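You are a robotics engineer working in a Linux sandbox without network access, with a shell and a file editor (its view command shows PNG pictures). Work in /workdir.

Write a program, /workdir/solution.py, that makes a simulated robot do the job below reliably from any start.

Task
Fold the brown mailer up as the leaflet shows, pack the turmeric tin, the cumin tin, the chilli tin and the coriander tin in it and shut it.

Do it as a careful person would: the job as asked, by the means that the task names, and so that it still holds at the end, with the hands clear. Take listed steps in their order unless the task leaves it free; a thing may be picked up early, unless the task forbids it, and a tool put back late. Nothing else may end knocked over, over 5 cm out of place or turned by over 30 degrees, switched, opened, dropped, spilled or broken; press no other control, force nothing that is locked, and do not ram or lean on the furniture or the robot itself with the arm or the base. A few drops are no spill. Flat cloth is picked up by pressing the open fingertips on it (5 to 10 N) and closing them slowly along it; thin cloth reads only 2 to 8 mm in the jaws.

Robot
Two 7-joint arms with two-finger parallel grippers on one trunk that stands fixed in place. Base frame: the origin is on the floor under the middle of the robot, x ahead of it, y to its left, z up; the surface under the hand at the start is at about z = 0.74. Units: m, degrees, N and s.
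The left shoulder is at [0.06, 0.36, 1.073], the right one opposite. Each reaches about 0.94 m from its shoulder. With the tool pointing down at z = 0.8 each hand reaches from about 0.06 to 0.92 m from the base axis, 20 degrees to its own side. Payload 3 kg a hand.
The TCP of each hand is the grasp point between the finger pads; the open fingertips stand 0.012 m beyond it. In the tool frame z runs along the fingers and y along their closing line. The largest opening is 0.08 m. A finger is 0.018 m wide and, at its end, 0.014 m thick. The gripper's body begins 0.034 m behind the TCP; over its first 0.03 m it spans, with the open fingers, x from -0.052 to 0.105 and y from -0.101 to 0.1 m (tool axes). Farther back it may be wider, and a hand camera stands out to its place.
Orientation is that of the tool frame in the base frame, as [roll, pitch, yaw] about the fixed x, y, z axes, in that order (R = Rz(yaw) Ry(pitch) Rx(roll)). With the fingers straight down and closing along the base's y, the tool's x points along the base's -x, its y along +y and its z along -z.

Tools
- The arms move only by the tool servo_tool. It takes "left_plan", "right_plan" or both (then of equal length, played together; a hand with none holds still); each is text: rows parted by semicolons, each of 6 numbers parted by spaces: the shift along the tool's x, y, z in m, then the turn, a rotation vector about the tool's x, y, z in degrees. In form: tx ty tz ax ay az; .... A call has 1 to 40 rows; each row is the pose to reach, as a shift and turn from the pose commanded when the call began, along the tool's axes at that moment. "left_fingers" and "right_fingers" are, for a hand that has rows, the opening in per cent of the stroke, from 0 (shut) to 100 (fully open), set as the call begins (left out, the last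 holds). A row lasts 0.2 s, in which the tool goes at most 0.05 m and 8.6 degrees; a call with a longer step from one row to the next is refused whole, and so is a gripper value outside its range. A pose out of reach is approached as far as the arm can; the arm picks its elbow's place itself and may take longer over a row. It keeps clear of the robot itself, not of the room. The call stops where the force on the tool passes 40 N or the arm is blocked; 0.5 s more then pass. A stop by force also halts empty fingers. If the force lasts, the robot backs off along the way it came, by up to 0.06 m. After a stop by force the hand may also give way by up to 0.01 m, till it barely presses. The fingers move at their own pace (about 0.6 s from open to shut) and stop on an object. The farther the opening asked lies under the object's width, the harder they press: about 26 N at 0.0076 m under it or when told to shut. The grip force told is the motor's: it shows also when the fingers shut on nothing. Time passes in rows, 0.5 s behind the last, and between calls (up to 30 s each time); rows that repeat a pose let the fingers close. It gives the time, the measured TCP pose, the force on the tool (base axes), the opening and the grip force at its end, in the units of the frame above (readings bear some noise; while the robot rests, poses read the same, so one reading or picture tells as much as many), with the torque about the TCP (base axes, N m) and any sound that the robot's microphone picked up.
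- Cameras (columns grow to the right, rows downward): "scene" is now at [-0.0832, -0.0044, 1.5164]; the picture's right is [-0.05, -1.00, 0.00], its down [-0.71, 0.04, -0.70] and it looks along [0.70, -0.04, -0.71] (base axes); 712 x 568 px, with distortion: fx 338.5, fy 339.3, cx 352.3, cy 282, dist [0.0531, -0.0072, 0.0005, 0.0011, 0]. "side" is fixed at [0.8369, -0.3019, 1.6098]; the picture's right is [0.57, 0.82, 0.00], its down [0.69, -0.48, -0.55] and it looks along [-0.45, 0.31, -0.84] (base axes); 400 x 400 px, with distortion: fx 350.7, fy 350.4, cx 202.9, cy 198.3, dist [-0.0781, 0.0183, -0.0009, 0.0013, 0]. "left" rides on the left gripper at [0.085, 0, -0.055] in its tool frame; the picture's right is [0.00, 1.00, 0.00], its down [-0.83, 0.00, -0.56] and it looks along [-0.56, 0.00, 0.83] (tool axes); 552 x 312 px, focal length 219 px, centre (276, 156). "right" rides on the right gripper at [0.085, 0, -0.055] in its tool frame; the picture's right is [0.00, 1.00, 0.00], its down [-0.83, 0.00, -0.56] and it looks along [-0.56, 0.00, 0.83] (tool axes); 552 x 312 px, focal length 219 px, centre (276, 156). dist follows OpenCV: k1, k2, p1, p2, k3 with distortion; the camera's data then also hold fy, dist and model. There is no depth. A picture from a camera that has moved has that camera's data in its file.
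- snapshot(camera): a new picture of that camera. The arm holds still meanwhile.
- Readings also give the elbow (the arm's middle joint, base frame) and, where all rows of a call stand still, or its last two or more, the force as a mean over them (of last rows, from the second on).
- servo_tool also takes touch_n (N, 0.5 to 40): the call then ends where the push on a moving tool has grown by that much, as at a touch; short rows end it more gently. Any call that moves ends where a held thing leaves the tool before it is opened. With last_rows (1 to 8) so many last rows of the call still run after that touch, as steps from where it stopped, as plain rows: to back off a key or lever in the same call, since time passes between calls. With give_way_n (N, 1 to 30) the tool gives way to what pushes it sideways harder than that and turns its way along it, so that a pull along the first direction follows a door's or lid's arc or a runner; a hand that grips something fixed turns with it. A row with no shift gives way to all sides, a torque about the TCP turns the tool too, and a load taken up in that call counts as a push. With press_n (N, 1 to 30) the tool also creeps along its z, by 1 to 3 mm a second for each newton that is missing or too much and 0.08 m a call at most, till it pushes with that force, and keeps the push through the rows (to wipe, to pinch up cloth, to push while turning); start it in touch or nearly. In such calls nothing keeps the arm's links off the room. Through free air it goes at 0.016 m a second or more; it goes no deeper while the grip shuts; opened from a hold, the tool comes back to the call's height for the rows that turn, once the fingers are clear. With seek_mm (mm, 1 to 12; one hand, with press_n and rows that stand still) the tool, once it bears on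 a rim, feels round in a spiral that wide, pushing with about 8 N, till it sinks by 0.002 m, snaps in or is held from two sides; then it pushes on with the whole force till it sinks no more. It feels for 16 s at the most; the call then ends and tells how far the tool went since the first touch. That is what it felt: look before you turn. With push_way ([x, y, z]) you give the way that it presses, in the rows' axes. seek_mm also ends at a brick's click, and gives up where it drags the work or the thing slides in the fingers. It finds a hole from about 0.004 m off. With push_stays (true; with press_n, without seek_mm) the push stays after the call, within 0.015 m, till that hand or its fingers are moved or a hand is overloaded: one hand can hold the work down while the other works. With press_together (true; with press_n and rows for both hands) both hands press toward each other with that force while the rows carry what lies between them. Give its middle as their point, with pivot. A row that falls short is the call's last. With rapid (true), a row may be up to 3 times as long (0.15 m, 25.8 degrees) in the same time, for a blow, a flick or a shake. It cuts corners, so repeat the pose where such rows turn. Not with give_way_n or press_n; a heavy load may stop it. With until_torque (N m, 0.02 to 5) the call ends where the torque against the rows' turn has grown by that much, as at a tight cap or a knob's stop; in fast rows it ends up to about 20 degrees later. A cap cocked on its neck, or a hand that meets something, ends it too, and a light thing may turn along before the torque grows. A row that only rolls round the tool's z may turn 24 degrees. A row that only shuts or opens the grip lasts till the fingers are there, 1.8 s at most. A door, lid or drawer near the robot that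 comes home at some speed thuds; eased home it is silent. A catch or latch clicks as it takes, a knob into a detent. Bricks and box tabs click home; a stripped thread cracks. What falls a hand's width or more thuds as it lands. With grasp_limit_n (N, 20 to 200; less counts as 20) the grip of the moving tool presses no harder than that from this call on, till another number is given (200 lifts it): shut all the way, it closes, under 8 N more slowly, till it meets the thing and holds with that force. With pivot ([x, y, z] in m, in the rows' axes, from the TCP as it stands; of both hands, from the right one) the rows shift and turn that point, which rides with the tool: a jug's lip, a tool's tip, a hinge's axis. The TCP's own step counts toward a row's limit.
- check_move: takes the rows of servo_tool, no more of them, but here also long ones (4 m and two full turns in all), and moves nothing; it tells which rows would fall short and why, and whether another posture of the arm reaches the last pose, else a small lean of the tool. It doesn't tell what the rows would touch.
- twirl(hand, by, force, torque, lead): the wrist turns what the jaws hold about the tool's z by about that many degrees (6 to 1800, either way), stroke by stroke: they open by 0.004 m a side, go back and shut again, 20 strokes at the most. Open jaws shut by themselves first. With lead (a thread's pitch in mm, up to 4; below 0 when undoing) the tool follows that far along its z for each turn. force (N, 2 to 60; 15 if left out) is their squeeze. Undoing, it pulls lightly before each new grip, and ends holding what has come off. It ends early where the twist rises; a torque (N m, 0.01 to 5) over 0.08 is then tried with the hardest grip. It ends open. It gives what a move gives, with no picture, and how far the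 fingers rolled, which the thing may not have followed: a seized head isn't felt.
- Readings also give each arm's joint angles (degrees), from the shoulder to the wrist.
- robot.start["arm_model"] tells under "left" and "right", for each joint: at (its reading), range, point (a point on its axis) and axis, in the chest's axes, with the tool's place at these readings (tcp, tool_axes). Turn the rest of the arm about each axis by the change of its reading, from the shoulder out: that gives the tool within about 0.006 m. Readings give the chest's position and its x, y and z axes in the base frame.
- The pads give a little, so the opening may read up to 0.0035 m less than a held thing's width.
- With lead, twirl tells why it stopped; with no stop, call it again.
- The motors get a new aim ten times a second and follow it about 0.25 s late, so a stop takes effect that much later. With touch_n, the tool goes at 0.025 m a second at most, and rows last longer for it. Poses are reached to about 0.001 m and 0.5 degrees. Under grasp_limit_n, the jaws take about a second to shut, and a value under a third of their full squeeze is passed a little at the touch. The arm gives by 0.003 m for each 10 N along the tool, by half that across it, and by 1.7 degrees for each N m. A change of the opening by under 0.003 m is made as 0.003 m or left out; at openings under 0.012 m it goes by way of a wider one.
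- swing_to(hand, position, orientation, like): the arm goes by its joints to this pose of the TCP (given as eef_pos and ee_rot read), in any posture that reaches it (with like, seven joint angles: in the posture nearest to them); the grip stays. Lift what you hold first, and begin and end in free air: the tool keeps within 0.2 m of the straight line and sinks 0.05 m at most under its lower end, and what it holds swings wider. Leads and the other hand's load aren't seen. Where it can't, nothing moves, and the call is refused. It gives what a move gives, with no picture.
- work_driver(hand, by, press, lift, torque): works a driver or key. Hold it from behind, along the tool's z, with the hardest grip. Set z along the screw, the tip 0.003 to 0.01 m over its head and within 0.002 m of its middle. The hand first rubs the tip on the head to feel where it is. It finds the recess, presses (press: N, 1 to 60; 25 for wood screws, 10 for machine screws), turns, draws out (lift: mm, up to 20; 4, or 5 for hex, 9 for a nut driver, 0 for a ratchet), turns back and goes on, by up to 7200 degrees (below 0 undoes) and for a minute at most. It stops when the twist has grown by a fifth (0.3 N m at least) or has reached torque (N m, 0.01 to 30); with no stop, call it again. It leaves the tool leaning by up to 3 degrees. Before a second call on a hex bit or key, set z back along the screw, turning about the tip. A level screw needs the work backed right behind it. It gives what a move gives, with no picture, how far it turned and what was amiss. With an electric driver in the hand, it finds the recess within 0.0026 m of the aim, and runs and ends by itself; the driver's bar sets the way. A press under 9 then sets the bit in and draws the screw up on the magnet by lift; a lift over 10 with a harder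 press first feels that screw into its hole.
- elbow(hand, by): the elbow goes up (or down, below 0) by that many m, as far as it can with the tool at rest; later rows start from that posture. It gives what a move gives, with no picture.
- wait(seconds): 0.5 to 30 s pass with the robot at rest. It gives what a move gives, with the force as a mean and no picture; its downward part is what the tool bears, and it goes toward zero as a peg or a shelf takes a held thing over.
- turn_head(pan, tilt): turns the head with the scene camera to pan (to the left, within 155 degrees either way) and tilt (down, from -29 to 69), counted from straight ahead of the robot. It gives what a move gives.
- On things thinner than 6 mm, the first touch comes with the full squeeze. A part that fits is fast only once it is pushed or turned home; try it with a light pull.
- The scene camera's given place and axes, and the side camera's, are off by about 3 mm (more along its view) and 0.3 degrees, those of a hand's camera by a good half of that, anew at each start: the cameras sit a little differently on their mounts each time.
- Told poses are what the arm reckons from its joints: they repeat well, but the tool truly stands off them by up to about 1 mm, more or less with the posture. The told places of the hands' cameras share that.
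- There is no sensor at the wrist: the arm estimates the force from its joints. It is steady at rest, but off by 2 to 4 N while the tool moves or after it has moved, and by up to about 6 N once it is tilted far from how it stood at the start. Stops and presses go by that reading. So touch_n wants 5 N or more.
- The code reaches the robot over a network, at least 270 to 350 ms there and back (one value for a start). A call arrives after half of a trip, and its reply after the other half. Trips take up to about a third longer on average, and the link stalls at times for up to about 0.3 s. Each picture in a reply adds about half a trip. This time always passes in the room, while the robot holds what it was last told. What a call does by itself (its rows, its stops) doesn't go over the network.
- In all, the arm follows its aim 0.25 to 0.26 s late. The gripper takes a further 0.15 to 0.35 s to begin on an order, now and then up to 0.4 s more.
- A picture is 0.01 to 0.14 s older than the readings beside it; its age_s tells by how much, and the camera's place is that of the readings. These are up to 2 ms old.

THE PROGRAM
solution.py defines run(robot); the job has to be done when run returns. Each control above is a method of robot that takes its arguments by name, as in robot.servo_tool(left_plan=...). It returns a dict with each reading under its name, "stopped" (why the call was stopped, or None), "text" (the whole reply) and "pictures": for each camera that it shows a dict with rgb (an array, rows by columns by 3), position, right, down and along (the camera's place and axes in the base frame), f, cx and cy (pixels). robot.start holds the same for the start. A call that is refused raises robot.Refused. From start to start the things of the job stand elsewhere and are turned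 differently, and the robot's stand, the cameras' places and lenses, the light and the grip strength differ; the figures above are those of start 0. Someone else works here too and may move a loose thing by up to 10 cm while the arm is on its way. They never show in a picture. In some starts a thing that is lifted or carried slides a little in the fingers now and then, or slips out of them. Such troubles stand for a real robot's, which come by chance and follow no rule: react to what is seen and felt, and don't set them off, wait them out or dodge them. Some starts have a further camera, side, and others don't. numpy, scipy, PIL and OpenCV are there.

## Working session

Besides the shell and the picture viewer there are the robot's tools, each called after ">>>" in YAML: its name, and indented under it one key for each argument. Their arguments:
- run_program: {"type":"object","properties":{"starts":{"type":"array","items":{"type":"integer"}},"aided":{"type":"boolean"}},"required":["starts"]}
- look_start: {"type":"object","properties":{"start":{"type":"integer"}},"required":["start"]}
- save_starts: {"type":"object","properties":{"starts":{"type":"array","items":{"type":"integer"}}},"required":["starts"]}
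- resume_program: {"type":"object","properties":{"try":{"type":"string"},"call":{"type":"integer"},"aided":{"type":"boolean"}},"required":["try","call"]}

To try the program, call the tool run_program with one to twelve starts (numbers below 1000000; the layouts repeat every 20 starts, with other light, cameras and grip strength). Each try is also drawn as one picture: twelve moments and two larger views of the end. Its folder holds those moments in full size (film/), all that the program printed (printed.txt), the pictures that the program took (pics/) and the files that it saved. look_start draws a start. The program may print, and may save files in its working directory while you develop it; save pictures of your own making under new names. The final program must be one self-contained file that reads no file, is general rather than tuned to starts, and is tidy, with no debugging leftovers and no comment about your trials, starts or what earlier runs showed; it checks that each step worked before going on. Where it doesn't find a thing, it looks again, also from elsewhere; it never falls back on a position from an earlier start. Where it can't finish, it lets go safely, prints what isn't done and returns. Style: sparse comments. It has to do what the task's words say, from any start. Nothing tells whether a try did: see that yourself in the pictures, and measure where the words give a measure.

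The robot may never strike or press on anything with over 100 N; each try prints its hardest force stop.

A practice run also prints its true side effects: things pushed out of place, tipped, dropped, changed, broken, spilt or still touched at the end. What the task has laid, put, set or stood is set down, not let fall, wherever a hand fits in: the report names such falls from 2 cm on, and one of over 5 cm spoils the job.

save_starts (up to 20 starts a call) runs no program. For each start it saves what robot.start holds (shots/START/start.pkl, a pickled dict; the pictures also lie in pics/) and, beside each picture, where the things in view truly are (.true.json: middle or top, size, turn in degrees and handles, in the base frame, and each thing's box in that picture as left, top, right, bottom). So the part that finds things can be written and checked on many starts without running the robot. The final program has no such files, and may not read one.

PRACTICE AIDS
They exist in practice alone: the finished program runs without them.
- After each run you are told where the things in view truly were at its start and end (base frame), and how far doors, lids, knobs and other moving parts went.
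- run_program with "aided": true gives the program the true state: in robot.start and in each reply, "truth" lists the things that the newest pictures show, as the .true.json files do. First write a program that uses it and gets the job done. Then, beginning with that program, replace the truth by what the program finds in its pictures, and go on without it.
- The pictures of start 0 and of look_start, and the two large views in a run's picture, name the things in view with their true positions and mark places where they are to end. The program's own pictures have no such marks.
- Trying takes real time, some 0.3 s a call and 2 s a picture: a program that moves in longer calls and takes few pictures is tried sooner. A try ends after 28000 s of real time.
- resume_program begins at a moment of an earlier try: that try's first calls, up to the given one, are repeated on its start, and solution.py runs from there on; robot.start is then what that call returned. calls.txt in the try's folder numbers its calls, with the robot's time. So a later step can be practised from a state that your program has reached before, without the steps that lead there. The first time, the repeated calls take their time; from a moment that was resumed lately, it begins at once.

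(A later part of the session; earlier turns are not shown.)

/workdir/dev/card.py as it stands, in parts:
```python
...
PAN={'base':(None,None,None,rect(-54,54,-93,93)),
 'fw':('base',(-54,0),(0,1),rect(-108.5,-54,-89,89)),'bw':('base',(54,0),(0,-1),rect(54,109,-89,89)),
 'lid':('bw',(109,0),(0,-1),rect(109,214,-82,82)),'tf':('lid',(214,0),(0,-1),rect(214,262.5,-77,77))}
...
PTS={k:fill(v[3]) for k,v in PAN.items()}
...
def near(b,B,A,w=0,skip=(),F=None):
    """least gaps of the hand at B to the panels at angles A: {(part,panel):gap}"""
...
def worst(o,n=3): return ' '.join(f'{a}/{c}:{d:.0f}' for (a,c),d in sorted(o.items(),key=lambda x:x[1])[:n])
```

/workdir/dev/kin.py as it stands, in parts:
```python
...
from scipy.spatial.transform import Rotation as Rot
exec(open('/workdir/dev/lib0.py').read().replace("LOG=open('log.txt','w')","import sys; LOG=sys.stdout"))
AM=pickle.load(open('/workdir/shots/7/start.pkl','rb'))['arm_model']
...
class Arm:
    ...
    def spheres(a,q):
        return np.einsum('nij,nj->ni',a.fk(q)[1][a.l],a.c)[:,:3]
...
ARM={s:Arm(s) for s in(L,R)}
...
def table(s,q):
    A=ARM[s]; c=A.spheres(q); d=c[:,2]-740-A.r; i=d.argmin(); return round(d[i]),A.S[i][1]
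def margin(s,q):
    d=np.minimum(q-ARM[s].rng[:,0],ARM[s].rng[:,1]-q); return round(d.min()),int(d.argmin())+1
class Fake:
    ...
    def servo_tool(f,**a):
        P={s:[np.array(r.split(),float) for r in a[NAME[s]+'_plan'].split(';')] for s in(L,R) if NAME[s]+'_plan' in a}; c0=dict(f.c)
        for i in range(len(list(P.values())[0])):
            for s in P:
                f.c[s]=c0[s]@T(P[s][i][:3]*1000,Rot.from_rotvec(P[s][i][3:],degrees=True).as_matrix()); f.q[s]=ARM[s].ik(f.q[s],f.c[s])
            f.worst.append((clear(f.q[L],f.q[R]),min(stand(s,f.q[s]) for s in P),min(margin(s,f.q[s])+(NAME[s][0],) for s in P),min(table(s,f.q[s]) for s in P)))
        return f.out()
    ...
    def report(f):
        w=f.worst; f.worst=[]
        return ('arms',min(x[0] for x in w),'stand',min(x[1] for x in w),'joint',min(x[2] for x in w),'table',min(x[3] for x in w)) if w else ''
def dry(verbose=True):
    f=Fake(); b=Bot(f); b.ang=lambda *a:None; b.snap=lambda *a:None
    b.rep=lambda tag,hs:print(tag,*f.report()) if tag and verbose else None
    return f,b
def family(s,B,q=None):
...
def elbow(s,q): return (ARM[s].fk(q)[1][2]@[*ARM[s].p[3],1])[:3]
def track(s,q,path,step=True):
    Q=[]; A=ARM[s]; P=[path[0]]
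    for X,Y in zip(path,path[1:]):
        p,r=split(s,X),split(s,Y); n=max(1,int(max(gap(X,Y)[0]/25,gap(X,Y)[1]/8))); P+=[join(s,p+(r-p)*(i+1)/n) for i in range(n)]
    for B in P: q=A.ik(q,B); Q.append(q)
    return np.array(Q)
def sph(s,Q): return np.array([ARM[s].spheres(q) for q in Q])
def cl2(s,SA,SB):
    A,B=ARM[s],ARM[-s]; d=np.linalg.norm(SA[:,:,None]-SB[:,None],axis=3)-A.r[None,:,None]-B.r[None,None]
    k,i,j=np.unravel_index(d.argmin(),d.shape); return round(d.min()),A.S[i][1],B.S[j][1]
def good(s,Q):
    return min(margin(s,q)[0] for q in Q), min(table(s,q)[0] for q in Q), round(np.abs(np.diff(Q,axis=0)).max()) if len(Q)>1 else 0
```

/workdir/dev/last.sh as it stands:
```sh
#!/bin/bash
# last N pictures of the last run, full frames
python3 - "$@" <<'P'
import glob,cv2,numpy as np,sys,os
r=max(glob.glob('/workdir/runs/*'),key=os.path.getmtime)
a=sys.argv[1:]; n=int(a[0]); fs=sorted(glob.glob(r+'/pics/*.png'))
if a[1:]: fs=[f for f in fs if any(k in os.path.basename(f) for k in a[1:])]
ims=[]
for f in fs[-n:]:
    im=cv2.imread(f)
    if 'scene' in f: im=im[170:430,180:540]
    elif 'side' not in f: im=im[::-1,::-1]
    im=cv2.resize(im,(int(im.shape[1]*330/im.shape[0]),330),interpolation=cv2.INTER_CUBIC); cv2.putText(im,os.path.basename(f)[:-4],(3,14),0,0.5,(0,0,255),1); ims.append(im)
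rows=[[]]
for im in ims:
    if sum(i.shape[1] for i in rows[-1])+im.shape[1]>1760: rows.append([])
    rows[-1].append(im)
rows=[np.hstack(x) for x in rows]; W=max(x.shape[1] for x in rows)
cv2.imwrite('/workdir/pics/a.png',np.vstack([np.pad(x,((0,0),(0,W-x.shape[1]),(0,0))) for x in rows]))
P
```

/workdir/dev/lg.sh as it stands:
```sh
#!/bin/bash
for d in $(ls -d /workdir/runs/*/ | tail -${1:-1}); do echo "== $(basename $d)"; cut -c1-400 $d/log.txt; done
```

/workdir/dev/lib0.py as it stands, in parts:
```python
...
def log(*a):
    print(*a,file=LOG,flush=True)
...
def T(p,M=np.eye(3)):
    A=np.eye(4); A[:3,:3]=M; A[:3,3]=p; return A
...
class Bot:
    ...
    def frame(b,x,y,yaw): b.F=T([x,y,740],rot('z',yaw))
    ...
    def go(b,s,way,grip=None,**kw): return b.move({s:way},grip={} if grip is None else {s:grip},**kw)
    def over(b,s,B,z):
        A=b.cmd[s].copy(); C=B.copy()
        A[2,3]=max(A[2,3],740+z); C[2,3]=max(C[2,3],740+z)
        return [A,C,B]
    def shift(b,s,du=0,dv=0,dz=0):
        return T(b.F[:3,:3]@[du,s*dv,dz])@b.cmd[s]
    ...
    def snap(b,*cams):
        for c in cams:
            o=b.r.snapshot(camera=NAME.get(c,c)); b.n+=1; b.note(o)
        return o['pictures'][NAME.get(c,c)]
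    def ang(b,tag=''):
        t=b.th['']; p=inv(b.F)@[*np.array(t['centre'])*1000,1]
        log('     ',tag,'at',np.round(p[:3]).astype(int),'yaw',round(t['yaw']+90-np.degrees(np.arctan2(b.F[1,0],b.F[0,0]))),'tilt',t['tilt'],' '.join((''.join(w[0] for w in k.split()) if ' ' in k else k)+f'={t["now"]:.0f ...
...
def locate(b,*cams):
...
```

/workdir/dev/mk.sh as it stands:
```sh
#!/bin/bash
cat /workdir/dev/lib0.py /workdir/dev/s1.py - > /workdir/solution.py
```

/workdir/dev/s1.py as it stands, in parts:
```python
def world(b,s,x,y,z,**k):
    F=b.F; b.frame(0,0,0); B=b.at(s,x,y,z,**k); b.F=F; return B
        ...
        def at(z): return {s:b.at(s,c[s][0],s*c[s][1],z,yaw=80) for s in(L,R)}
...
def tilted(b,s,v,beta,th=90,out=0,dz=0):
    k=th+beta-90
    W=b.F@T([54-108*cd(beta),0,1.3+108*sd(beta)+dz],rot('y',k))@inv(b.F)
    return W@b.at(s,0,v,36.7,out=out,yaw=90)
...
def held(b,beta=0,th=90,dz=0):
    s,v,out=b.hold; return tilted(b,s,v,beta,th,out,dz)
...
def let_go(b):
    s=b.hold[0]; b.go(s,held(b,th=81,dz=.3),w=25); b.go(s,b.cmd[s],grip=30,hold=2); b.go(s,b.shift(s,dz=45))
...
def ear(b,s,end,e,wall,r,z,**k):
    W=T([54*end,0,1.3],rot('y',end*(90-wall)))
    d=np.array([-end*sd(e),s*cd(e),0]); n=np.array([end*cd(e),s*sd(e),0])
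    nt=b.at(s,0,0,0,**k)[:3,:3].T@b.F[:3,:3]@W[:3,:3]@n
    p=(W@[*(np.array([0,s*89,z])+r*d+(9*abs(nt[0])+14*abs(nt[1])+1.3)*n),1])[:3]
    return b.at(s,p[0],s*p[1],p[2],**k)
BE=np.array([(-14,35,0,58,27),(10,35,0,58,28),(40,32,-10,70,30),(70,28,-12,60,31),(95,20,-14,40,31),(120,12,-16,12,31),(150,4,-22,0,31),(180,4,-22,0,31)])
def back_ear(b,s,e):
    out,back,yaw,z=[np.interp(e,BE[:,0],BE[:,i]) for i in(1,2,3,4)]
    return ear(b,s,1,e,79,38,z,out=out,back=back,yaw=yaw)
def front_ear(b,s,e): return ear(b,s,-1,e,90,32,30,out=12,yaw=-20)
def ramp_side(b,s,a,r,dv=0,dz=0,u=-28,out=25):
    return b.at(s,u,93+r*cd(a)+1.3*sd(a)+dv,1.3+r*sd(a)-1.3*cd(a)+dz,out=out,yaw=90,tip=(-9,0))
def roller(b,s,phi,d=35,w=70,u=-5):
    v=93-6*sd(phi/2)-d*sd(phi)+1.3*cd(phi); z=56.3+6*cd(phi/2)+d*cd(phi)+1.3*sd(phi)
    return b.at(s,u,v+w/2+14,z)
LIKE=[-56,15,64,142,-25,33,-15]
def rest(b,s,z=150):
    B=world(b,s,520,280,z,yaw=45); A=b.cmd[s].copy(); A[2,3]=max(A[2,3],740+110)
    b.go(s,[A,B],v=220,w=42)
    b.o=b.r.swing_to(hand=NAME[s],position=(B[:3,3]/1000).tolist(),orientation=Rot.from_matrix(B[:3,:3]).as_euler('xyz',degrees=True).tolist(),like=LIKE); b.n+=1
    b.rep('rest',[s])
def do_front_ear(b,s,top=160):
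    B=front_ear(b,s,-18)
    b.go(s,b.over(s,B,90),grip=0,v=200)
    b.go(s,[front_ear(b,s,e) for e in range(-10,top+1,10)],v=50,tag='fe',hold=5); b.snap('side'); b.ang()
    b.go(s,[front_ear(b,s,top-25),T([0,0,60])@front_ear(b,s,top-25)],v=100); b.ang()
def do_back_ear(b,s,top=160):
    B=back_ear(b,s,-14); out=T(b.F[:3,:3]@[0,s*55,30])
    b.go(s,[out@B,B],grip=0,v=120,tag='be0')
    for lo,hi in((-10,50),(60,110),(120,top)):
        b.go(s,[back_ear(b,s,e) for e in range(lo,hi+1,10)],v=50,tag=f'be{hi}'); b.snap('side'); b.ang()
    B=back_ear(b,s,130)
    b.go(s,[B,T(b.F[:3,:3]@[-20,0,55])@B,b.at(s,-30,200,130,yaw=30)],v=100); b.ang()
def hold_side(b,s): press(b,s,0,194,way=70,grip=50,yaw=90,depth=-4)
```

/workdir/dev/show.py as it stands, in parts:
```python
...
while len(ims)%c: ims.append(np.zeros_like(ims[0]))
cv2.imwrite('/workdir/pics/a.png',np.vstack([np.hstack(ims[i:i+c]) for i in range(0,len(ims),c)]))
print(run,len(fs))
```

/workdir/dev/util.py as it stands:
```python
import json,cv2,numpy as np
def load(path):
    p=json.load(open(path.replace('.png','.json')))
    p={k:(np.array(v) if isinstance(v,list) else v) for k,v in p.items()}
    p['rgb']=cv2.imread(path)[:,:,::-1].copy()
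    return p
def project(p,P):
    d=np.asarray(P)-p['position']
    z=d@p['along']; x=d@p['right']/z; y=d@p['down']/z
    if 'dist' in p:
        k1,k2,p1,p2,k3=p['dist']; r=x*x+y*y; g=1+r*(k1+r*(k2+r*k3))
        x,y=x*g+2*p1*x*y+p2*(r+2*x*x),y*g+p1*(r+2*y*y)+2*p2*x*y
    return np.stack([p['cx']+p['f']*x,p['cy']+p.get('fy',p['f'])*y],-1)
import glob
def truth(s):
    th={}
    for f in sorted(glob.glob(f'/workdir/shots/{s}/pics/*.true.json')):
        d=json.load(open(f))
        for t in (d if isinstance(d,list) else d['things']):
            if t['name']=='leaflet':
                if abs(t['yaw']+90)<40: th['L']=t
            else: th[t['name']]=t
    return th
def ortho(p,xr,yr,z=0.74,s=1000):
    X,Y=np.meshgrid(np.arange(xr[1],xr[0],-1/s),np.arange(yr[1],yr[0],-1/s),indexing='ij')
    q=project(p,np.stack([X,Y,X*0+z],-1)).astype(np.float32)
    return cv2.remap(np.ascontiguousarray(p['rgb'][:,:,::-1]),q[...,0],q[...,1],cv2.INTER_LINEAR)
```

>>> resume_program:
  try: "026_start8"
  call: 115
  aided: true

```text
start 8: the program ran to its end; ended at 366 s after 26 calls; force stops 0; side effects: kit left inner is still touched; picture: runs/027_start8/film.png
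truly, at the start (base frame, m): brown mailer middle [0.36, -0.059, 0.741], turned -74.0 degrees; turmeric tin middle [0.498, 0.28, 0.753], turned 157.0 degrees; brown mailer inside top [0.363, -0.058, 0.743], turned -74.0 degrees; cumin tin middle [0.472, 0.191, 0.753], turned 104.0 degrees; chilli tin middle [0.506, -0.215, 0.753], turned -12.0 degrees; coriander tin middle [0.645, -0.335, 0.753], turned -128.0 degrees; brown mailer left lid wing middle [0.488, 0.083, 0.741], turned to 0.0 degrees (shut 90.0, open 0.0); brown mailer left back ear middle [0.406, 0.072, 0.741], turned to 0.0 degrees (shut 90.0, open 0.0); brown mailer tuck flap middle [0.589, 0.005, 0.741], turned to -0.0 degrees (shut 90.0, open 0.0); brown mailer right inner wall middle [0.409, -0.235, 0.741], turned to 0.0 degrees (shut 90.0, open 0.0); leaflet middle [0.735, -0.014, 0.887], turned -89.0 degrees; brown mailer lid middle [0.515, -0.016, 0.741], turned to -0.0 degrees (shut 90.0, open 0.0); brown mailer left inner wall middle [0.311, 0.116, 0.741], turned to 0.0 degrees (shut 90.0, open 0.0); brown mailer right wall top middle [0.401, -0.205, 0.741], turned to 0.0 degrees (shut 90.0, open 0.0); brown mailer left wall top middle [0.319, 0.087, 0.741], turned to 0.0 degrees (shut 90.0, open 0.0); brown mailer right back ear middle [0.467, -0.147, 0.741], turned to 0.0 degrees (shut 90.0, open 0.0)
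truly, at the end (base frame, m): brown mailer middle [0.513, 0.006, 0.741], turned -97.0 degrees; turmeric tin middle [0.609, 0.29, 0.753], turned -158.0 degrees; brown mailer inside top [0.517, 0.006, 0.743], turned -97.0 degrees; cumin tin middle [0.602, 0.38, 0.753], turned 87.0 degrees; chilli tin middle [0.58, -0.289, 0.753], turned -27.0 degrees; coriander tin middle [0.645, -0.335, 0.753], turned -128.0 degrees; brown mailer left inner wall middle [0.537, 0.187, 0.741], turned to 0.1 degrees (shut 90.0, open 0.0); brown mailer left wall top middle [0.533, 0.157, 0.742], turned to -0.1 degrees (shut 90.0, open 0.0); brown mailer left outer wall middle [0.529, 0.126, 0.742], turned to 0.0 degrees (shut 90.0, open 0.0); brown mailer left front ear middle [0.469, 0.127, 0.767], turned to 0.1 degrees (shut 90.0, open 0.0); brown mailer right lid wing middle [0.586, -0.106, 0.845], turned to 0.2 degrees (shut 90.0, open 0.0); brown mailer right back ear middle [0.561, -0.114, 0.766], turned to -1.2 degrees (shut 90.0, open 0.0); brown mailer right inner wall middle [0.489, -0.174, 0.742], turned to -0.0 degrees (shut 90.0, open 0.0); brown mailer right wall top middle [0.493, -0.144, 0.742], turned to 0.1 degrees (shut 90.0, open 0.0); brown mailer left back ear middle [0.591, 0.111, 0.766], turned to -1.2 degrees (shut 90.0, open 0.0); brown mailer right outer wall middle [0.497, -0.114, 0.742], turned to 0.0 degrees (shut 90.0, open 0.0)
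truly, parts that move: brown mailer left lid wing turns from 90 (shut) to 0 (open) degrees: 0 at the start, -0.4 to 0.6 on the way, -0.4 at the end; brown mailer left back ear turns from 90 (shut) to 0 (open) degrees: 0 at the start, -3.6 to 0.8 on the way, -1.2 at the end; brown mailer tuck flap turns from 90 (shut) to 0 (open) degrees: -0 at the start, -0 to 2.2 on the way, 1.5 at the end; brown mailer right inner wall turns from 90 (shut) to 0 (open) degrees: 0 at the start, 0 to 0 on the way, -0 at the end; brown mailer lid turns from 90 (shut) to 0 (open) degrees: -0 at the start, -0 to 15.8 on the way, 3.9 at the end; brown mailer left inner wall turns from 90 (shut) to 0 (open) degrees: 0 at the start, 0 to 0.1 on the way, 0.1 at the end; brown mailer right wall top turns from 90 (shut) to 0 (open) degrees: 0 at the start, 0 to 0.1 on the way, 0.1 at the end; brown mailer left wall top turns from 90 (shut) to 0 (open) degrees: 0 at the start, -0.1 to 0.1 on the way, -0.1 at the end
```

```bash
cd /workdir; dev/lg.sh; dev/last.sh 6
```

```text
== 027_start8
[3] fe t=321 r F[ 2 -2  2] w0.0  
       at [-1 -1  2] yaw 0 tilt 0 bw=78 fw=90 lid=4? rfe=158
       at [-1 -1  2] yaw 0 tilt 0 bw=78? fw=90 lid=4 rfe=87
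[11] rest t=335 l F[-1  0  0] w29.9  
[14] tin t=343 l F[1 0 1] w38.7  
[23] press t=362 l F[-4  2 16] w48.9  
[24] be0 t=365 r F[ 0 -1  0] w0.0 ERR[-26.  -63.1  47.4] 10.4 stopped in row 8 (right hand): the arm was blocked; the commanded pose is now the measured 
   !! ["right joints allow a turn about the tool's z of: [200.0, -210.0]", 'the right forearm leant on something, up to 37 N', 'stops so far: 1', 'stopped in row 8 (right hand): the arm was blocked; the commanded pose is now the measured one'] [[-30.7, 39.1, 42.6, 135.0, -64.5, 28.3, -24.0], [-44.1, 38.9, 53.2, 135.1, -10.6, 18.8, -39.9]]
HALT
```

View /workdir/runs/027_start8/film.png

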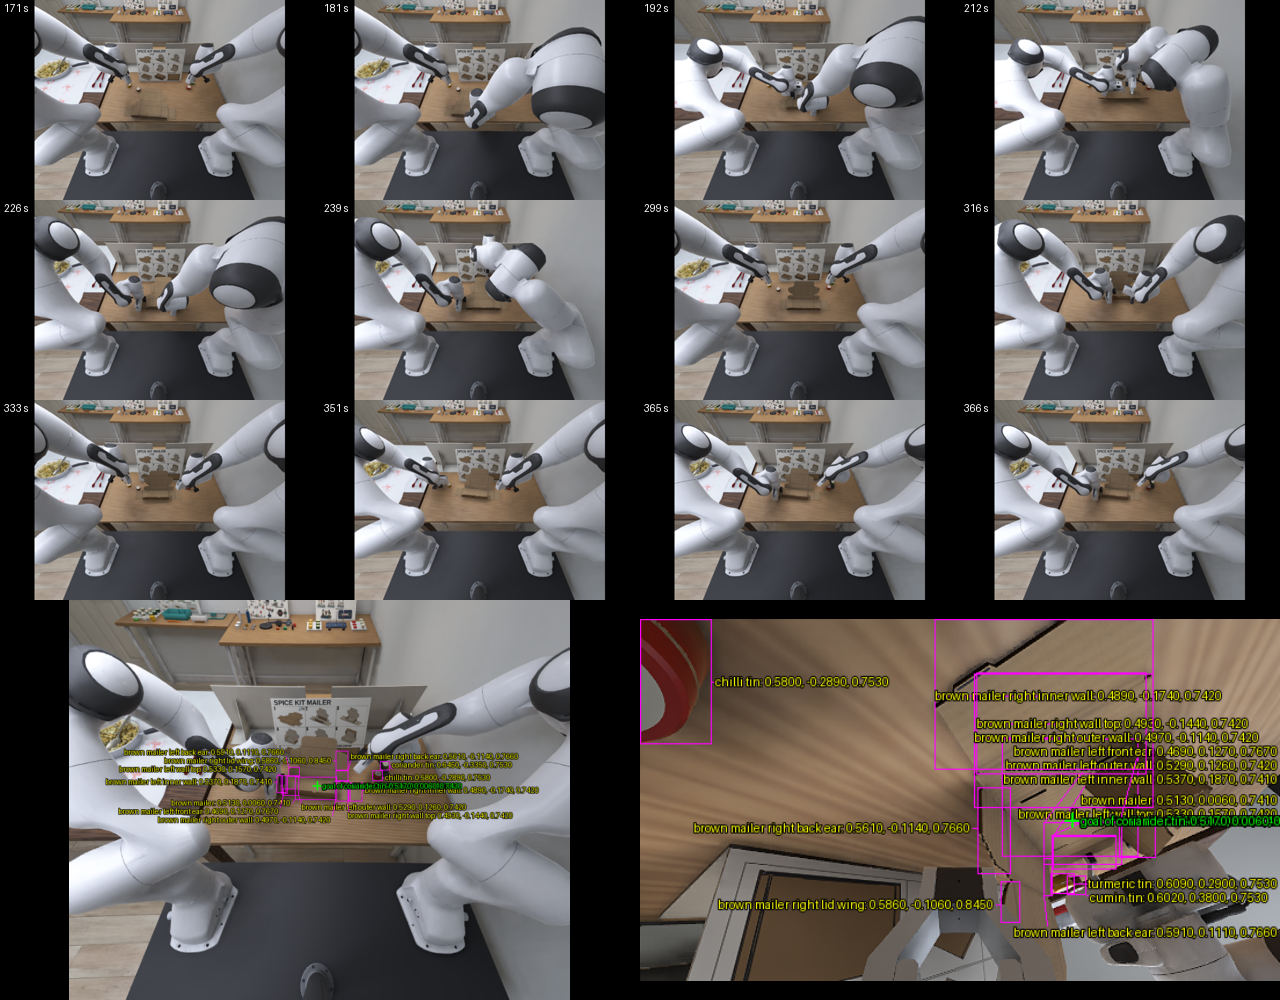

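```bash
cd /workdir; cat > dev/d2.py <<'E'
import sys; sys.path.insert(0,'/workdir/dev')
from kin import *
from util import *
q=[-44.1, 38.9, 53.2, 135.1, -10.6, 18.8, -39.9]
A=ARM[R]; c=A.spheres(np.array(q)); 
i=(c[:,1]-A.r).argmin(); print('min y',A.S[i][1],c[i],c[i,1]-A.r[i])
i=(c[:,0]+A.r).argmax(); print('max x',A.S[i][1],c[i],c[i,0]+A.r[i])
ims=[]
for s in range(20):
    p=load(f'/workdir/shots/{s}/pics/000_scene.png'); im=ortho(p,(.15,1.0),(-.95,.95),s=180)
    for y in (-.5,-.6,.5,.6): x=int((.95-y)*180); im[-25:,x]=(0,0,255)
    cv2.putText(im,str(s),(3,14),0,.5,(0,0,255),1); ims.append(im)
cv2.imwrite('/workdir/pics/a.png',np.vstack([np.hstack(ims[i:i+4]) for i in range(0,20,4)]))
E
python3 dev/d2.py
```

```text
min y elbow [ 277.6 -520.6 1262.8] -578.611564948008
max x body [ 622.6 -272.6  869. ] 643.5824069412192
```

View /workdir/pics/a.png

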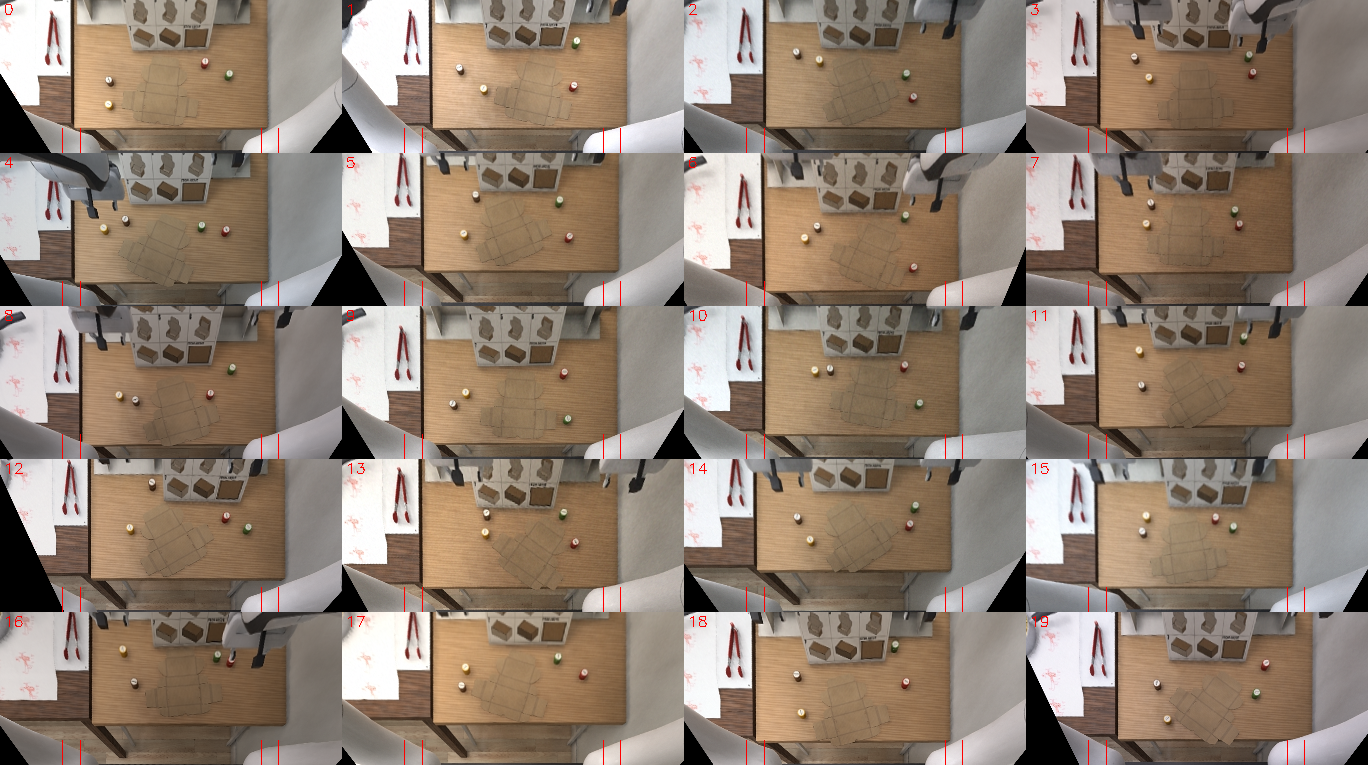

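```bash
cd /workdir
python3 - <<'P'
s=open('dev/kin.py').read()
s=s.replace("min(table(s,f.q[s]) for s in P)))","min(table(s,f.q[s]) for s in P),wall(f.q[R])))")
s=s.replace("'table',min(x[3] for x in w))","'table',min(x[3] for x in w),'wall',min(x[4] for x in w))")
s=s.replace("def margin(","def wall(q): return round((ARM[R].spheres(q)[:,1]-ARM[R].r).min()+530)\ndef margin(")
open('dev/kin.py','w').write(s)
P
cat > dev/d1.py <<'E'
import sys; sys.path.insert(0,'/workdir/dev')
from card import *
exec(open('/workdir/dev/s1.py').read())
f,b=dry(False)
def fam(s,yaw):
    B=world(b,s,520,280,150,yaw=yaw); return B,[q for q in family(s,B) if margin(s,q)[0]>10 and elbow(s,q)[2]>1230][4:20:2]
B,Fm=fam(R,45); BL,FL=fam(L,45)
for q in Fm: print(q.round(),wall(q))
up=lambda X,z=70:T([0,0,z])@X
b.frame(500,0,0)
paths=dict(back=[back_ear(b,R,e) for e in range(-14,170,14)],front=[front_ear(b,R,e) for e in range(-20,170,20)],
     ramp=[ramp_side(b,R,a,100) for a in range(5,95,20)],roll=[roller(b,R,a) for a in range(0,135,20)]+[b.at(R,-5,90,25)],
     side=[b.at(R,0,194,0,yaw=90)],grip=[tilted(b,R,60,0,out=12)])
for k,p in paths.items():
    TR=[track(R,q,[B,up(p[0])]+p) for q in Fm]
    H=b.at(L,0,194,0,yaw=90) if k=='back' else tilted(b,L,60,0,out=12); S=sph(L,track(L,FL[0],[BL,up(H),H])[-1:])
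    print(k,'wall',[min(wall(q) for q in Q) for Q in TR],'arms',[cl2(R,sph(R,Q[len(Q)//3::2]),S)[0] for Q in TR],'joint',[good(R,Q)[0] for Q in TR])
E
python3 dev/d1.py
```

```text
[-72.  19.  79. 142. -32.  39. -13.] -24
[-62.   9.  70. 143. -15.  35. -24.] 31
[-44.   5.  53. 144.  -7.  34. -30.] 57
[-24.   4.  34. 144.  -4.  33. -33.] 68
[ -4.   3.  14. 144.  -1.  33. -34.] 75
[ 15.   3.  -6. 144.   1.  33. -35.] 81
[ 35.   3. -25. 144.   2.  33. -37.] 88
[ 55.   4. -45. 144.   5.  34. -39.] 96
back wall [-90, -70, -43, -9, 20, 81, 88, 96] arms [99, 99, 99, 99, 99, 99, 99, 96] joint [22, 22, 22, 22, 22, 27, 30, 30]
front wall [-24, 31, 57, 68, 75, 81, 88, 96] arms [40, 40, 40, 40, 40, 40, 40, 35] joint [21, 21, 21, 21, 22, 22, 23, 23]
ramp wall [-123, -86, -43, -1, 52, 81, 88, 96] arms [122, 122, 122, 122, 122, 122, 122, 122] joint [26, 24, 22, 24, 26, 26, 27, 27]
roll wall [-24, 31, 57, 68, 75, 81, 88, 96] arms [41, 41, 41, 41, 41, 41, 41, 41] joint [32, 31, 30, 30, 30, 30, 30, 30]
side wall [-35, -5, 24, 59, 75, 81, 88, 96] arms [166, 166, 166, 166, 166, 166, 144, 126] joint [32, 31, 30, 30, 30, 30, 30, 30]
grip wall [-27, 21, 57, 68, 75, 81, 88, 96] arms [46, 46, 46, 46, 46, 46, 46, 46] joint [30, 29, 28, 28, 28, 28, 28, 28]
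```

```bash
cd /workdir; python3 - <<'P'
s=open('dev/s1.py').read()
s=s.replace("LIKE=[-56,15,64,142,-25,33,-15]","LIKE={L:[-68,25,75,141,-38,40,-8],R:[12,3,-3,144,1,33,-35]}").replace("like=LIKE)","like=LIKE[s])")
open('dev/s1.py','w').write(s)
P
dev/mk.sh <<'E'
def main(b):
    b.frame(500,0,0); b.hold=(L,60,12)
    rest(b,R); log(b.o['right_joint angles'])
    b.go(L,held(b,dz=-1),v=5)
    do_front_ear(b,R)
    b.go(R,b.at(R,-30,220,120,yaw=30),v=200); b.ang('R away')
    let_go(b); b.ang('let go'); rest(b,L); b.ang('rest')
    b.go(L,b.over(L,world(b,L,574,195,34,yaw=0),60),grip=62,v=200)
    b.go(L,b.shift(L,dz=-22),v=18); b.go(L,b.cmd[L],grip=0,hold=4,tag='tin'); b.ang()
    b.go(L,b.shift(L,dz=35),v=80); b.go(L,world(b,L,600,380,47),v=150); b.go(L,b.shift(L,dz=-31),v=40); b.go(L,b.shift(L,dz=-3.5),v=10)
    b.go(L,b.cmd[L],grip=56,hold=2); b.go(L,b.shift(L,dz=50)); locate(b,'side')
    hold_side(b,L); b.ang('held')
    do_back_ear(b,R)
    b.snap('side',R); b.ang()
E
```

```text
(no output)
```

>>> resume_program:
  try: "026_start8"
  call: 115
  aided: true

```text
start 8: the program ran to its end; ended at 377 s after 32 calls; force stops 1, the hardest at 40 N; side effects: kit right dust is still touched; kit left inner is still touched; picture: runs/028_start8/film.png
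truly, at the start (base frame, m): brown mailer middle [0.36, -0.059, 0.741], turned -74.0 degrees; turmeric tin middle [0.498, 0.28, 0.753], turned 157.0 degrees; brown mailer inside top [0.363, -0.058, 0.743], turned -74.0 degrees; cumin tin middle [0.472, 0.191, 0.753], turned 104.0 degrees; chilli tin middle [0.506, -0.215, 0.753], turned -12.0 degrees; coriander tin middle [0.645, -0.335, 0.753], turned -128.0 degrees; brown mailer left lid wing middle [0.488, 0.083, 0.741], turned to 0.0 degrees (shut 90.0, open 0.0); brown mailer left back ear middle [0.406, 0.072, 0.741], turned to 0.0 degrees (shut 90.0, open 0.0); brown mailer tuck flap middle [0.589, 0.005, 0.741], turned to -0.0 degrees (shut 90.0, open 0.0); brown mailer right inner wall middle [0.409, -0.235, 0.741], turned to 0.0 degrees (shut 90.0, open 0.0); leaflet middle [0.735, -0.014, 0.887], turned -89.0 degrees; brown mailer lid middle [0.515, -0.016, 0.741], turned to -0.0 degrees (shut 90.0, open 0.0); brown mailer left inner wall middle [0.311, 0.116, 0.741], turned to 0.0 degrees (shut 90.0, open 0.0); brown mailer right wall top middle [0.401, -0.205, 0.741], turned to 0.0 degrees (shut 90.0, open 0.0); brown mailer left wall top middle [0.319, 0.087, 0.741], turned to 0.0 degrees (shut 90.0, open 0.0); brown mailer right back ear middle [0.467, -0.147, 0.741], turned to 0.0 degrees (shut 90.0, open 0.0)
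truly, at the end (base frame, m): brown mailer middle [0.492, 0.025, 0.743], turned -99.0 degrees; turmeric tin middle [0.609, 0.29, 0.753], turned -158.0 degrees; brown mailer inside top [0.495, 0.025, 0.745], turned -99.0 degrees; cumin tin middle [0.596, 0.38, 0.753], turned 102.0 degrees; chilli tin middle [0.58, -0.289, 0.753], turned -27.0 degrees; coriander tin middle [0.645, -0.335, 0.753], turned -128.0 degrees; brown mailer left inner wall middle [0.52, 0.205, 0.742], turned to 0.0 degrees (shut 90.0, open 0.0); brown mailer left wall top middle [0.516, 0.175, 0.742], turned to -0.0 degrees (shut 90.0, open 0.0); brown mailer right back ear middle [0.514, -0.087, 0.773], turned to 38.8 degrees (shut 90.0, open 0.0); brown mailer left outer wall middle [0.511, 0.145, 0.742], turned to 1.2 degrees (shut 90.0, open 0.0); brown mailer right outer wall middle [0.472, -0.094, 0.745], turned to -1.7 degrees (shut 90.0, open 0.0); brown mailer right lid wing middle [0.525, -0.08, 0.854], turned to 15.0 degrees (shut 90.0, open 0.0); brown mailer right wall top middle [0.467, -0.125, 0.745], turned to 1.1 degrees (shut 90.0, open 0.0); brown mailer left back ear middle [0.564, 0.129, 0.767], turned to -0.7 degrees (shut 90.0, open 0.0); brown mailer right inner wall middle [0.463, -0.154, 0.746], turned to 1.2 degrees (shut 90.0, open 0.0); brown mailer left front ear middle [0.451, 0.147, 0.767], turned to 0.1 degrees (shut 90.0, open 0.0)
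truly, parts that move: brown mailer left lid wing turns from 90 (shut) to 0 (open) degrees: 0 at the start, -0.7 to 0.6 on the way, -0.7 at the end; brown mailer left back ear turns from 90 (shut) to 0 (open) degrees: 0 at the start, -1.2 to 0 on the way, -0.7 at the end; brown mailer tuck flap turns from 90 (shut) to 0 (open) degrees: -0 at the start, -0 to -0 on the way, -0 at the end; brown mailer right inner wall turns from 90 (shut) to 0 (open) degrees: 0 at the start, 0 to 1.2 on the way, 1.2 at the end; brown mailer lid turns from 90 (shut) to 0 (open) degrees: -0 at the start, -0 to 4.2 on the way, 4 at the end; brown mailer left inner wall turns from 90 (shut) to 0 (open) degrees: 0 at the start, 0 to 0.1 on the way, 0 at the end; brown mailer right wall top turns from 90 (shut) to 0 (open) degrees: 0 at the start, 0 to 1.1 on the way, 1.1 at the end; brown mailer left wall top turns from 90 (shut) to 0 (open) degrees: 0 at the start, -0.1 to 0 on the way, -0 at the end
```

```bash
cd /workdir; dev/lg.sh; dev/last.sh 6
```

```text
== 028_start8
[2] rest t=316 r F[ 0 -1 -1] w0.0  
[8.9, 2.9, 0.9, 143.5, 0.3, 33.6, -35.5]
[5] fe t=326 r F[ 1 -2  0] w0.0  
       at [-1 -1  2] yaw 0 tilt 0 bw=78 fw=90 lid=4? rfe=158
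       at [-1 -1  2] yaw 0 tilt 0 bw=78? fw=90 lid=4 rfe=87
      R away at [-1 -1  2] yaw 0 tilt 0 bw=77 fw=90 lid=4? rfe=87?
      let go at [0 0 1] yaw 0 tilt 0 bw=77 fw=79 lid=4 rfe=87?
[13] rest t=340 l F[-1  0  0] w29.9  
      rest at [0 0 1] yaw 0 tilt 0 bw=77? fw=79? lid=4? rfe=87
[16] tin t=347 l F[1 1 0] w38.5  
       at [ 2  0 14] yaw 0 tilt 13 bw=77? fw=79? lid=4? rfe=87
frame 506.2 2.9 -4.0
       at [0 0 1] yaw 0 tilt 0 lid=4 rfe=87
[26] press t=367 l F[-5  3 20] w49.7  
      held at [0 0 2] yaw 0 tilt 0 lid=4? rfe=87
[27] be0 t=370 r F[ 1 -6  2] w0.0  
[28] be50 t=372 r F[ 2 -3  1] w0.0  
       at [-1  0  5] yaw -1 tilt 2 low=2 lid=4? rbe=28 rfe=87 rlw=2 row=-3
[30] be110 t=376 r F[1 1 1] w0.0 ERR[  2.9 -13.6   1.7] 9.3 stopped in row 10 (left hand): the force on the tool passed its limit at 40 N (the reading 
   !! ["right joints allow a turn about the tool's z of: [280.0, -290.0]", 'stops so far: 1, the hardest at 40 N', 'stopped in row 10 (left hand): the force on the tool passed its limit at 40 N (the readings are from after the stop); the commanded pose is now the measured one'] [[-37.1, 45.3, 49.0, 131.0, -67.4, 35.7, -29.6], [6.2, 33.7, 31.1, 123.0, 112.4, -10.4, -111.6]]
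HALT
```

```bash
cd /workdir; cat > dev/d2.py <<'E'
import sys; sys.path.insert(0,'/workdir/dev')
from card import *
import itertools
exec(open('/workdir/dev/s1.py').read())
for k in list(PAN):
    if k[0]=='r' or k in('base','tf','lwt','low','bw'): PTS[k]=PTS[k][:1]
f,b=dry(False); b.frame(500,0,0)
for e,walls in ((-12,(77,)),(5,(79,90)),(20,(82,95)),(35,(82,95)),(50,(82,93)),(70,(79,90)),(90,(75,88))):
    res=[]
    for out,back,yaw,z in itertools.product((30,36,42,48,54),(10,0,-10,-20),(40,55,70,85,100),(28,34,40)):
        o={}
        for w in walls:
            B=ear(b,L,1,e,w,44,z,out=out,back=back,yaw=yaw)
            for k,v in near(b,B,dict(fw=79,bw=w,lid=4,lbe=max(e,0),lfe=0),skip=('lbe','bw')).items(): o[k]=min(v,o.get(k,99))
        res.append((round(min(o.values())),out,back,yaw,z,worst(o,3)))
    res.sort(reverse=True); print(e,[r[:5] for r in res[:6]],res[0][5])
E
time python3 dev/d2.py; dev/last.sh 3
```

```text
-12 [(14, 42, 10, 70, 40), (13, 42, 0, 70, 40), (13, 36, 10, 70, 28), (12, 42, 10, 70, 34), (12, 42, -10, 55, 40), (11, 36, 10, 70, 34)] body/llw:14 cam/table:18 body/table:21
5 [(14, 48, 0, 55, 40), (14, 42, 10, 70, 40), (13, 42, 10, 70, 34), (11, 42, 0, 55, 34), (11, 42, 0, 55, 28), (11, 42, -10, 55, 40)] body/table:14 cam/table:14 body/llw:15
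20 [(17, 48, 0, 55, 40), (14, 42, -20, 40, 40), (13, 42, 0, 55, 28), (12, 42, 10, 55, 40), (12, 42, 0, 55, 40), (12, 42, 0, 55, 34)] body/table:17 cam/table:17 box/llw:18
35 [(15, 42, -20, 40, 40), (13, 42, 0, 40, 40), (12, 42, -10, 40, 40), (12, 42, -10, 40, 34), (11, 48, 0, 55, 40), (10, 48, 0, 55, 34)] cam/liw:15 box/llw:15 cam/table:17
50 [(17, 42, -10, 100, 40), (14, 36, -10, 100, 28), (12, 42, -10, 100, 34), (12, 36, -10, 100, 34), (11, 36, -10, 100, 40), (10, 42, -20, 55, 40)] box/llw:17 body/llw:17 cam/table:18
70 [(16, 42, -10, 85, 40), (14, 42, -20, 40, 40), (12, 42, -20, 40, 34), (12, 36, -10, 85, 34), (12, 36, -20, 40, 28), (11, 42, 0, 85, 34)] body/llw:16 cam/table:16 body/lfe:18
90 [(17, 36, -20, 55, 40), (17, 30, -20, 55, 40), (14, 42, -10, 70, 40), (14, 42, -20, 40, 40), (14, 42, -20, 40, 34), (14, 36, -20, 40, 34)] body/lfe:17 body/fw:19 box/llw:21
real	0m15.562s
user	0m15.549s
sys	0m0.060s
```

View /workdir/pics/a.png

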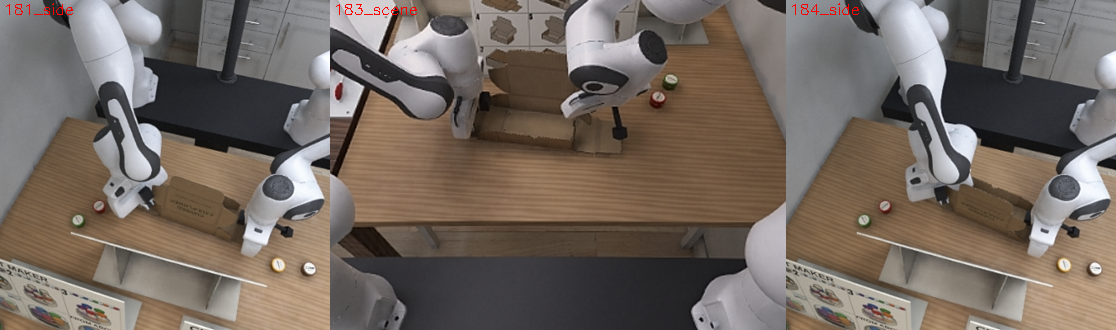

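```bash
cd /workdir; python3 - <<'P'
s=open('dev/s1.py').read()
a=s.index('BE=np.array'); c=s.index('def front_ear')
s=s[:a]+'''BE=np.array([(-14,40,4,62,30,44,77),(5,42,0,55,30,44,84),(35,43,-3,48,32,44,88),(60,41,-14,42,34,44,86),(90,33,-20,40,34,42,80),(120,20,-22,25,32,40,75),(150,4,-22,0,31,38,71),(180,4,-22,0,31,38,69)])
def back_ear(b,s,e):
    out,back,yaw,z,r,wall=[np.interp(e,BE[:,0],BE[:,i]) for i in range(1,7)]
    return ear(b,s,1,e,wall,r,z,out=out,back=back,yaw=yaw)
'''+s[c:]
open('dev/s1.py','w').write(s)
P
cat > dev/d1.py <<'E'
import sys; sys.path.insert(0,'/workdir/dev')
from card import *
exec(open('/workdir/dev/s1.py').read())
f,b=dry(False); b.frame(500,0,0)
for e in range(-14,170,14):
    w=np.interp(e,BE[:,0],BE[:,6])
    print(e,*[worst(near(b,back_ear(b,L,e),dict(fw=79,bw=x,lid=4,lbe=max(e,0),lfe=87),skip=('lbe',)),2)+' |' for x in (w-5,w+5)])
for s in (L,R):
  for x,y,yaw in((500,0,0),(500,-60,0),(490,0,-15),(490,-50,-15),(480,-40,-25)):
    f,b=dry(False); b.frame(x,y*s,yaw*s); rest(b,L); rest(b,R); hold_side(b,-s); f.report()
    B=back_ear(b,s,-14); b.go(s,[T(b.F[:3,:3]@[0,s*55,30])@B,B]); js=[]; mx=0
    for e in range(-10,161,10):
        b.go(s,back_ear(b,s,e)); js.append(f.q[s][4:].round().astype(int)); c=ARM[s].spheres(f.q[s]); mx=max(mx,(c[:,0]+ARM[s].r-(c[:,2]-740)*.4).max())
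    print(s,x,y,yaw,*f.report(),'leaflet',round(674-mx),*js[::4])
E
python3 dev/d1.py
```

```text
-14 body/table:14 cam/table:14 | body/llw:10 body/table:14 |
0 body/table:15 box/llw:16 | body/llw:12 body/table:15 |
14 box/llw:14 body/table:15 | body/table:15 body/llw:15 |
28 box/llw:10 body/table:14 | body/table:14 body/llw:19 |
42 box/llw:10 body/table:16 | box/llw:12 body/table:16 |
56 box/llw:17 cam/liw:20 | box/llw:3 cam/liw:20 |
70 box/llw:20 cam/table:25 | box/llw:6 cam/table:25 |
84 f-/lfe:17 body/lfe:23 | box/llw:8 f-/lfe:17 |
98 f-/lfe:12 body/lfe:18 | f-/lfe:12 box/llw:14 |
112 f-/lfe:15 body/lfe:17 | f-/lfe:15 box/llw:17 |
126 cam/fw:20 cam/lfe:21 | box/llw:16 box/lid:19 |
140 cam/fw:10 cam/lfe:11 | cam/fw:10 cam/lfe:11 |
154 cam/fw:5 cam/lfe:17 | cam/fw:5 box/lid:11 |
168 cam/fw:-1 f+/bw:13 | cam/fw:-1 box/lid:2 |
1 500 0 0 arms (58, 'bulge', 'bulge') stand 217 joint (5, 6, 'l') table (14, 'cam') wall 112 leaflet 13 [-40  25 -35] [-40  11 -24] [-31 -22  -9] [ -1 -25  -5] [41 -4  6]
1 500 -60 0 arms (64, 'bulge', 'bulge') stand 211 joint (5, 6, 'l') table (14, 'cam') wall 108 leaflet 13 [-41  22 -30] [-41   6 -17] [-28 -24  -3] [  3 -23  -1] [36  2 17]
1 490 0 -15 arms (103, 'body', 'box') stand 242 joint (17, 6, 'l') table (14, 'cam') wall 112 leaflet -23 [-36  41 -49] [-36  30 -38] [-41   0 -20] [-25 -15  -5] [11 -8 12]
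1 490 -50 -15 arms (103, 'body', 'box') stand 238 joint (18, 6, 'l') table (14, 'cam') wall 112 leaflet -23 [-37  39 -45] [-37  27 -34] [-40  -3 -14] [-22 -15   0] [ 9 -4 19]
1 480 -40 -25 arms (103, 'body', 'box') stand 239 joint (20, 2, 'l') table (14, 'cam') wall 112 leaflet -37 [-35  50 -54] [-34  39 -43] [-41  11 -26] [-36  -7  -3] [-11  -5  22]
-1 500 0 0 arms (103, 'box', 'body') stand 249 joint (-4, 5, 'r') table (14, 'cam') wall 64 leaflet 13 [  60   34 -102] [  76   30 -105] [ 115   17 -129] [ 146    2 -143] [ 168  -18 -128]
-1 500 -60 0 arms (102, 'l6top', 'l6') stand 249 joint (-5, 5, 'r') table (14, 'cam') wall 83 leaflet 13 [ 60  30 -98] [  77   24 -103] [ 123   11 -133] [ 153   -2 -144] [ 169  -24 -125]
-1 490 0 -15 arms (92, 'l6top', 'l6') stand 266 joint (13, 6, 'r') table (14, 'cam') wall 70 leaflet -23 [ 43  44 -98] [ 55  38 -98] [  83   20 -113] [ 107    0 -122] [ 128  -19 -108]
-1 490 -50 -15 arms (92, 'l6top', 'l6') stand 266 joint (7, 6, 'r') table (14, 'cam') wall 86 leaflet -23 [ 43  42 -94] [ 55  35 -95] [  84   15 -111] [ 111   -5 -123] [ 126  -25 -106]
-1 480 -40 -25 arms (68, 'l6top', 'bulge') stand 271 joint (30, 6, 'r') table (14, 'cam') wall 86 leaflet -37 [ 34  50 -94] [ 45  43 -93] [  67   22 -104] [ 78   2 -99] [ 60   0 -37]
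```

```bash
cd /workdir; cat > dev/d2.py <<'E'
import sys; sys.path.insert(0,'/workdir/dev')
from card import *
exec(open('/workdir/dev/s1.py').read())
for k in list(PAN):
    if k[0]=='r' or k in('base','tf','lwt','low'): PTS[k]=PTS[k][:1]
    else: PTS[k]=PTS[k][::2]
f,b=dry(False); b.frame(500,0,0)
E=[-12,5,25,45,65,85,105,125]; W=[(77,),(79,90),(82,95),(82,94),(79,91),(75,87),(73,83),(70,80)]; K=[-12,45,85,125]
def pose(x,e,w,s=L):
    out,back,yaw,z,r=[np.interp(e,K,c) for c in x.T]
    return ear(b,s,1,e,w,r,z,out=out,back=back,yaw=yaw)
def cost(x,v=False):
    c=[]
    for e,ws in zip(E,W):
        o={}
        for w in ws:
            for k,d in near(b,pose(x,e,w),dict(fw=79,bw=w,lid=4,lbe=max(e,0),lfe=87),skip=('lbe','bw')).items(): o[k]=min(d+(5 if k[1]=='table' or k[1]=='liw' else 0),o.get(k,99))
        c.append(min(o.values()))
        if v: print(e,worst(o,2))
    lean=np.array([np.interp(E,K,x[:,0]*.5-x[:,1]*.87)])
    return np.log(np.exp(-np.array(c)/3).sum())*3+.45*np.log(np.exp(lean/2).sum())*2+.01*np.abs(np.diff(x[:,2])).sum()
lo=np.array([0,-35,0,24,34]); hi=np.array([55,15,110,38,44]); rng=np.random.default_rng(0)
for x in (np.array([(40,4,62,30,44),(42,-5,70,32,44),(38,-8,75,34,42),(25,-12,50,32,36.)]),np.array([(40,4,62,30,44),(42,-5,50,32,44),(30,-15,45,34,42),(10,-15,10,32,36.)])):
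    c=cost(x)
    for i in range(1500):
        y=np.clip(x+rng.normal(size=x.shape)*[3,3,6,2,2]*(rng.random(x.shape)<.2),lo,hi); d=cost(y)
        if d<c: x,c=y,d
    print(round(c,1),x.round().astype(int).tolist()); cost(x,True)
E
time python3 dev/d2.py
```

```text
10.9 [[45, 6, 60, 35, 44], [43, -5, 78, 26, 44], [27, -12, 71, 33, 44], [30, -10, 50, 24, 37]]
-12 body/table:13 body/llw:13
5 box/llw:13 cam/table:14
25 box/llw:8 cam/table:11
45 box/llw:6 cam/table:6
65 box/llw:8 body/llw:24
85 body/llw:9 f-/lfe:13
105 f-/lfe:8 body/llw:9
125 body/lfe:9 box/lid:9
10.1 [[42, 0, 57, 29, 44], [47, -8, 48, 31, 44], [43, -13, 54, 31, 44], [4, -22, 0, 38, 34]]
-12 body/llw:15 cam/table:15
5 body/llw:14 cam/table:16
25 box/llw:14 cam/table:16
45 box/llw:12 cam/table:13
65 box/llw:9 cam/liw:12
85 f-/lfe:13 box/llw:13
105 f-/lfe:11 box/llw:11
125 cam/fw:16 box/llw:17
real	2m33.620s
user	2m33.677s
sys	0m0.039s
```

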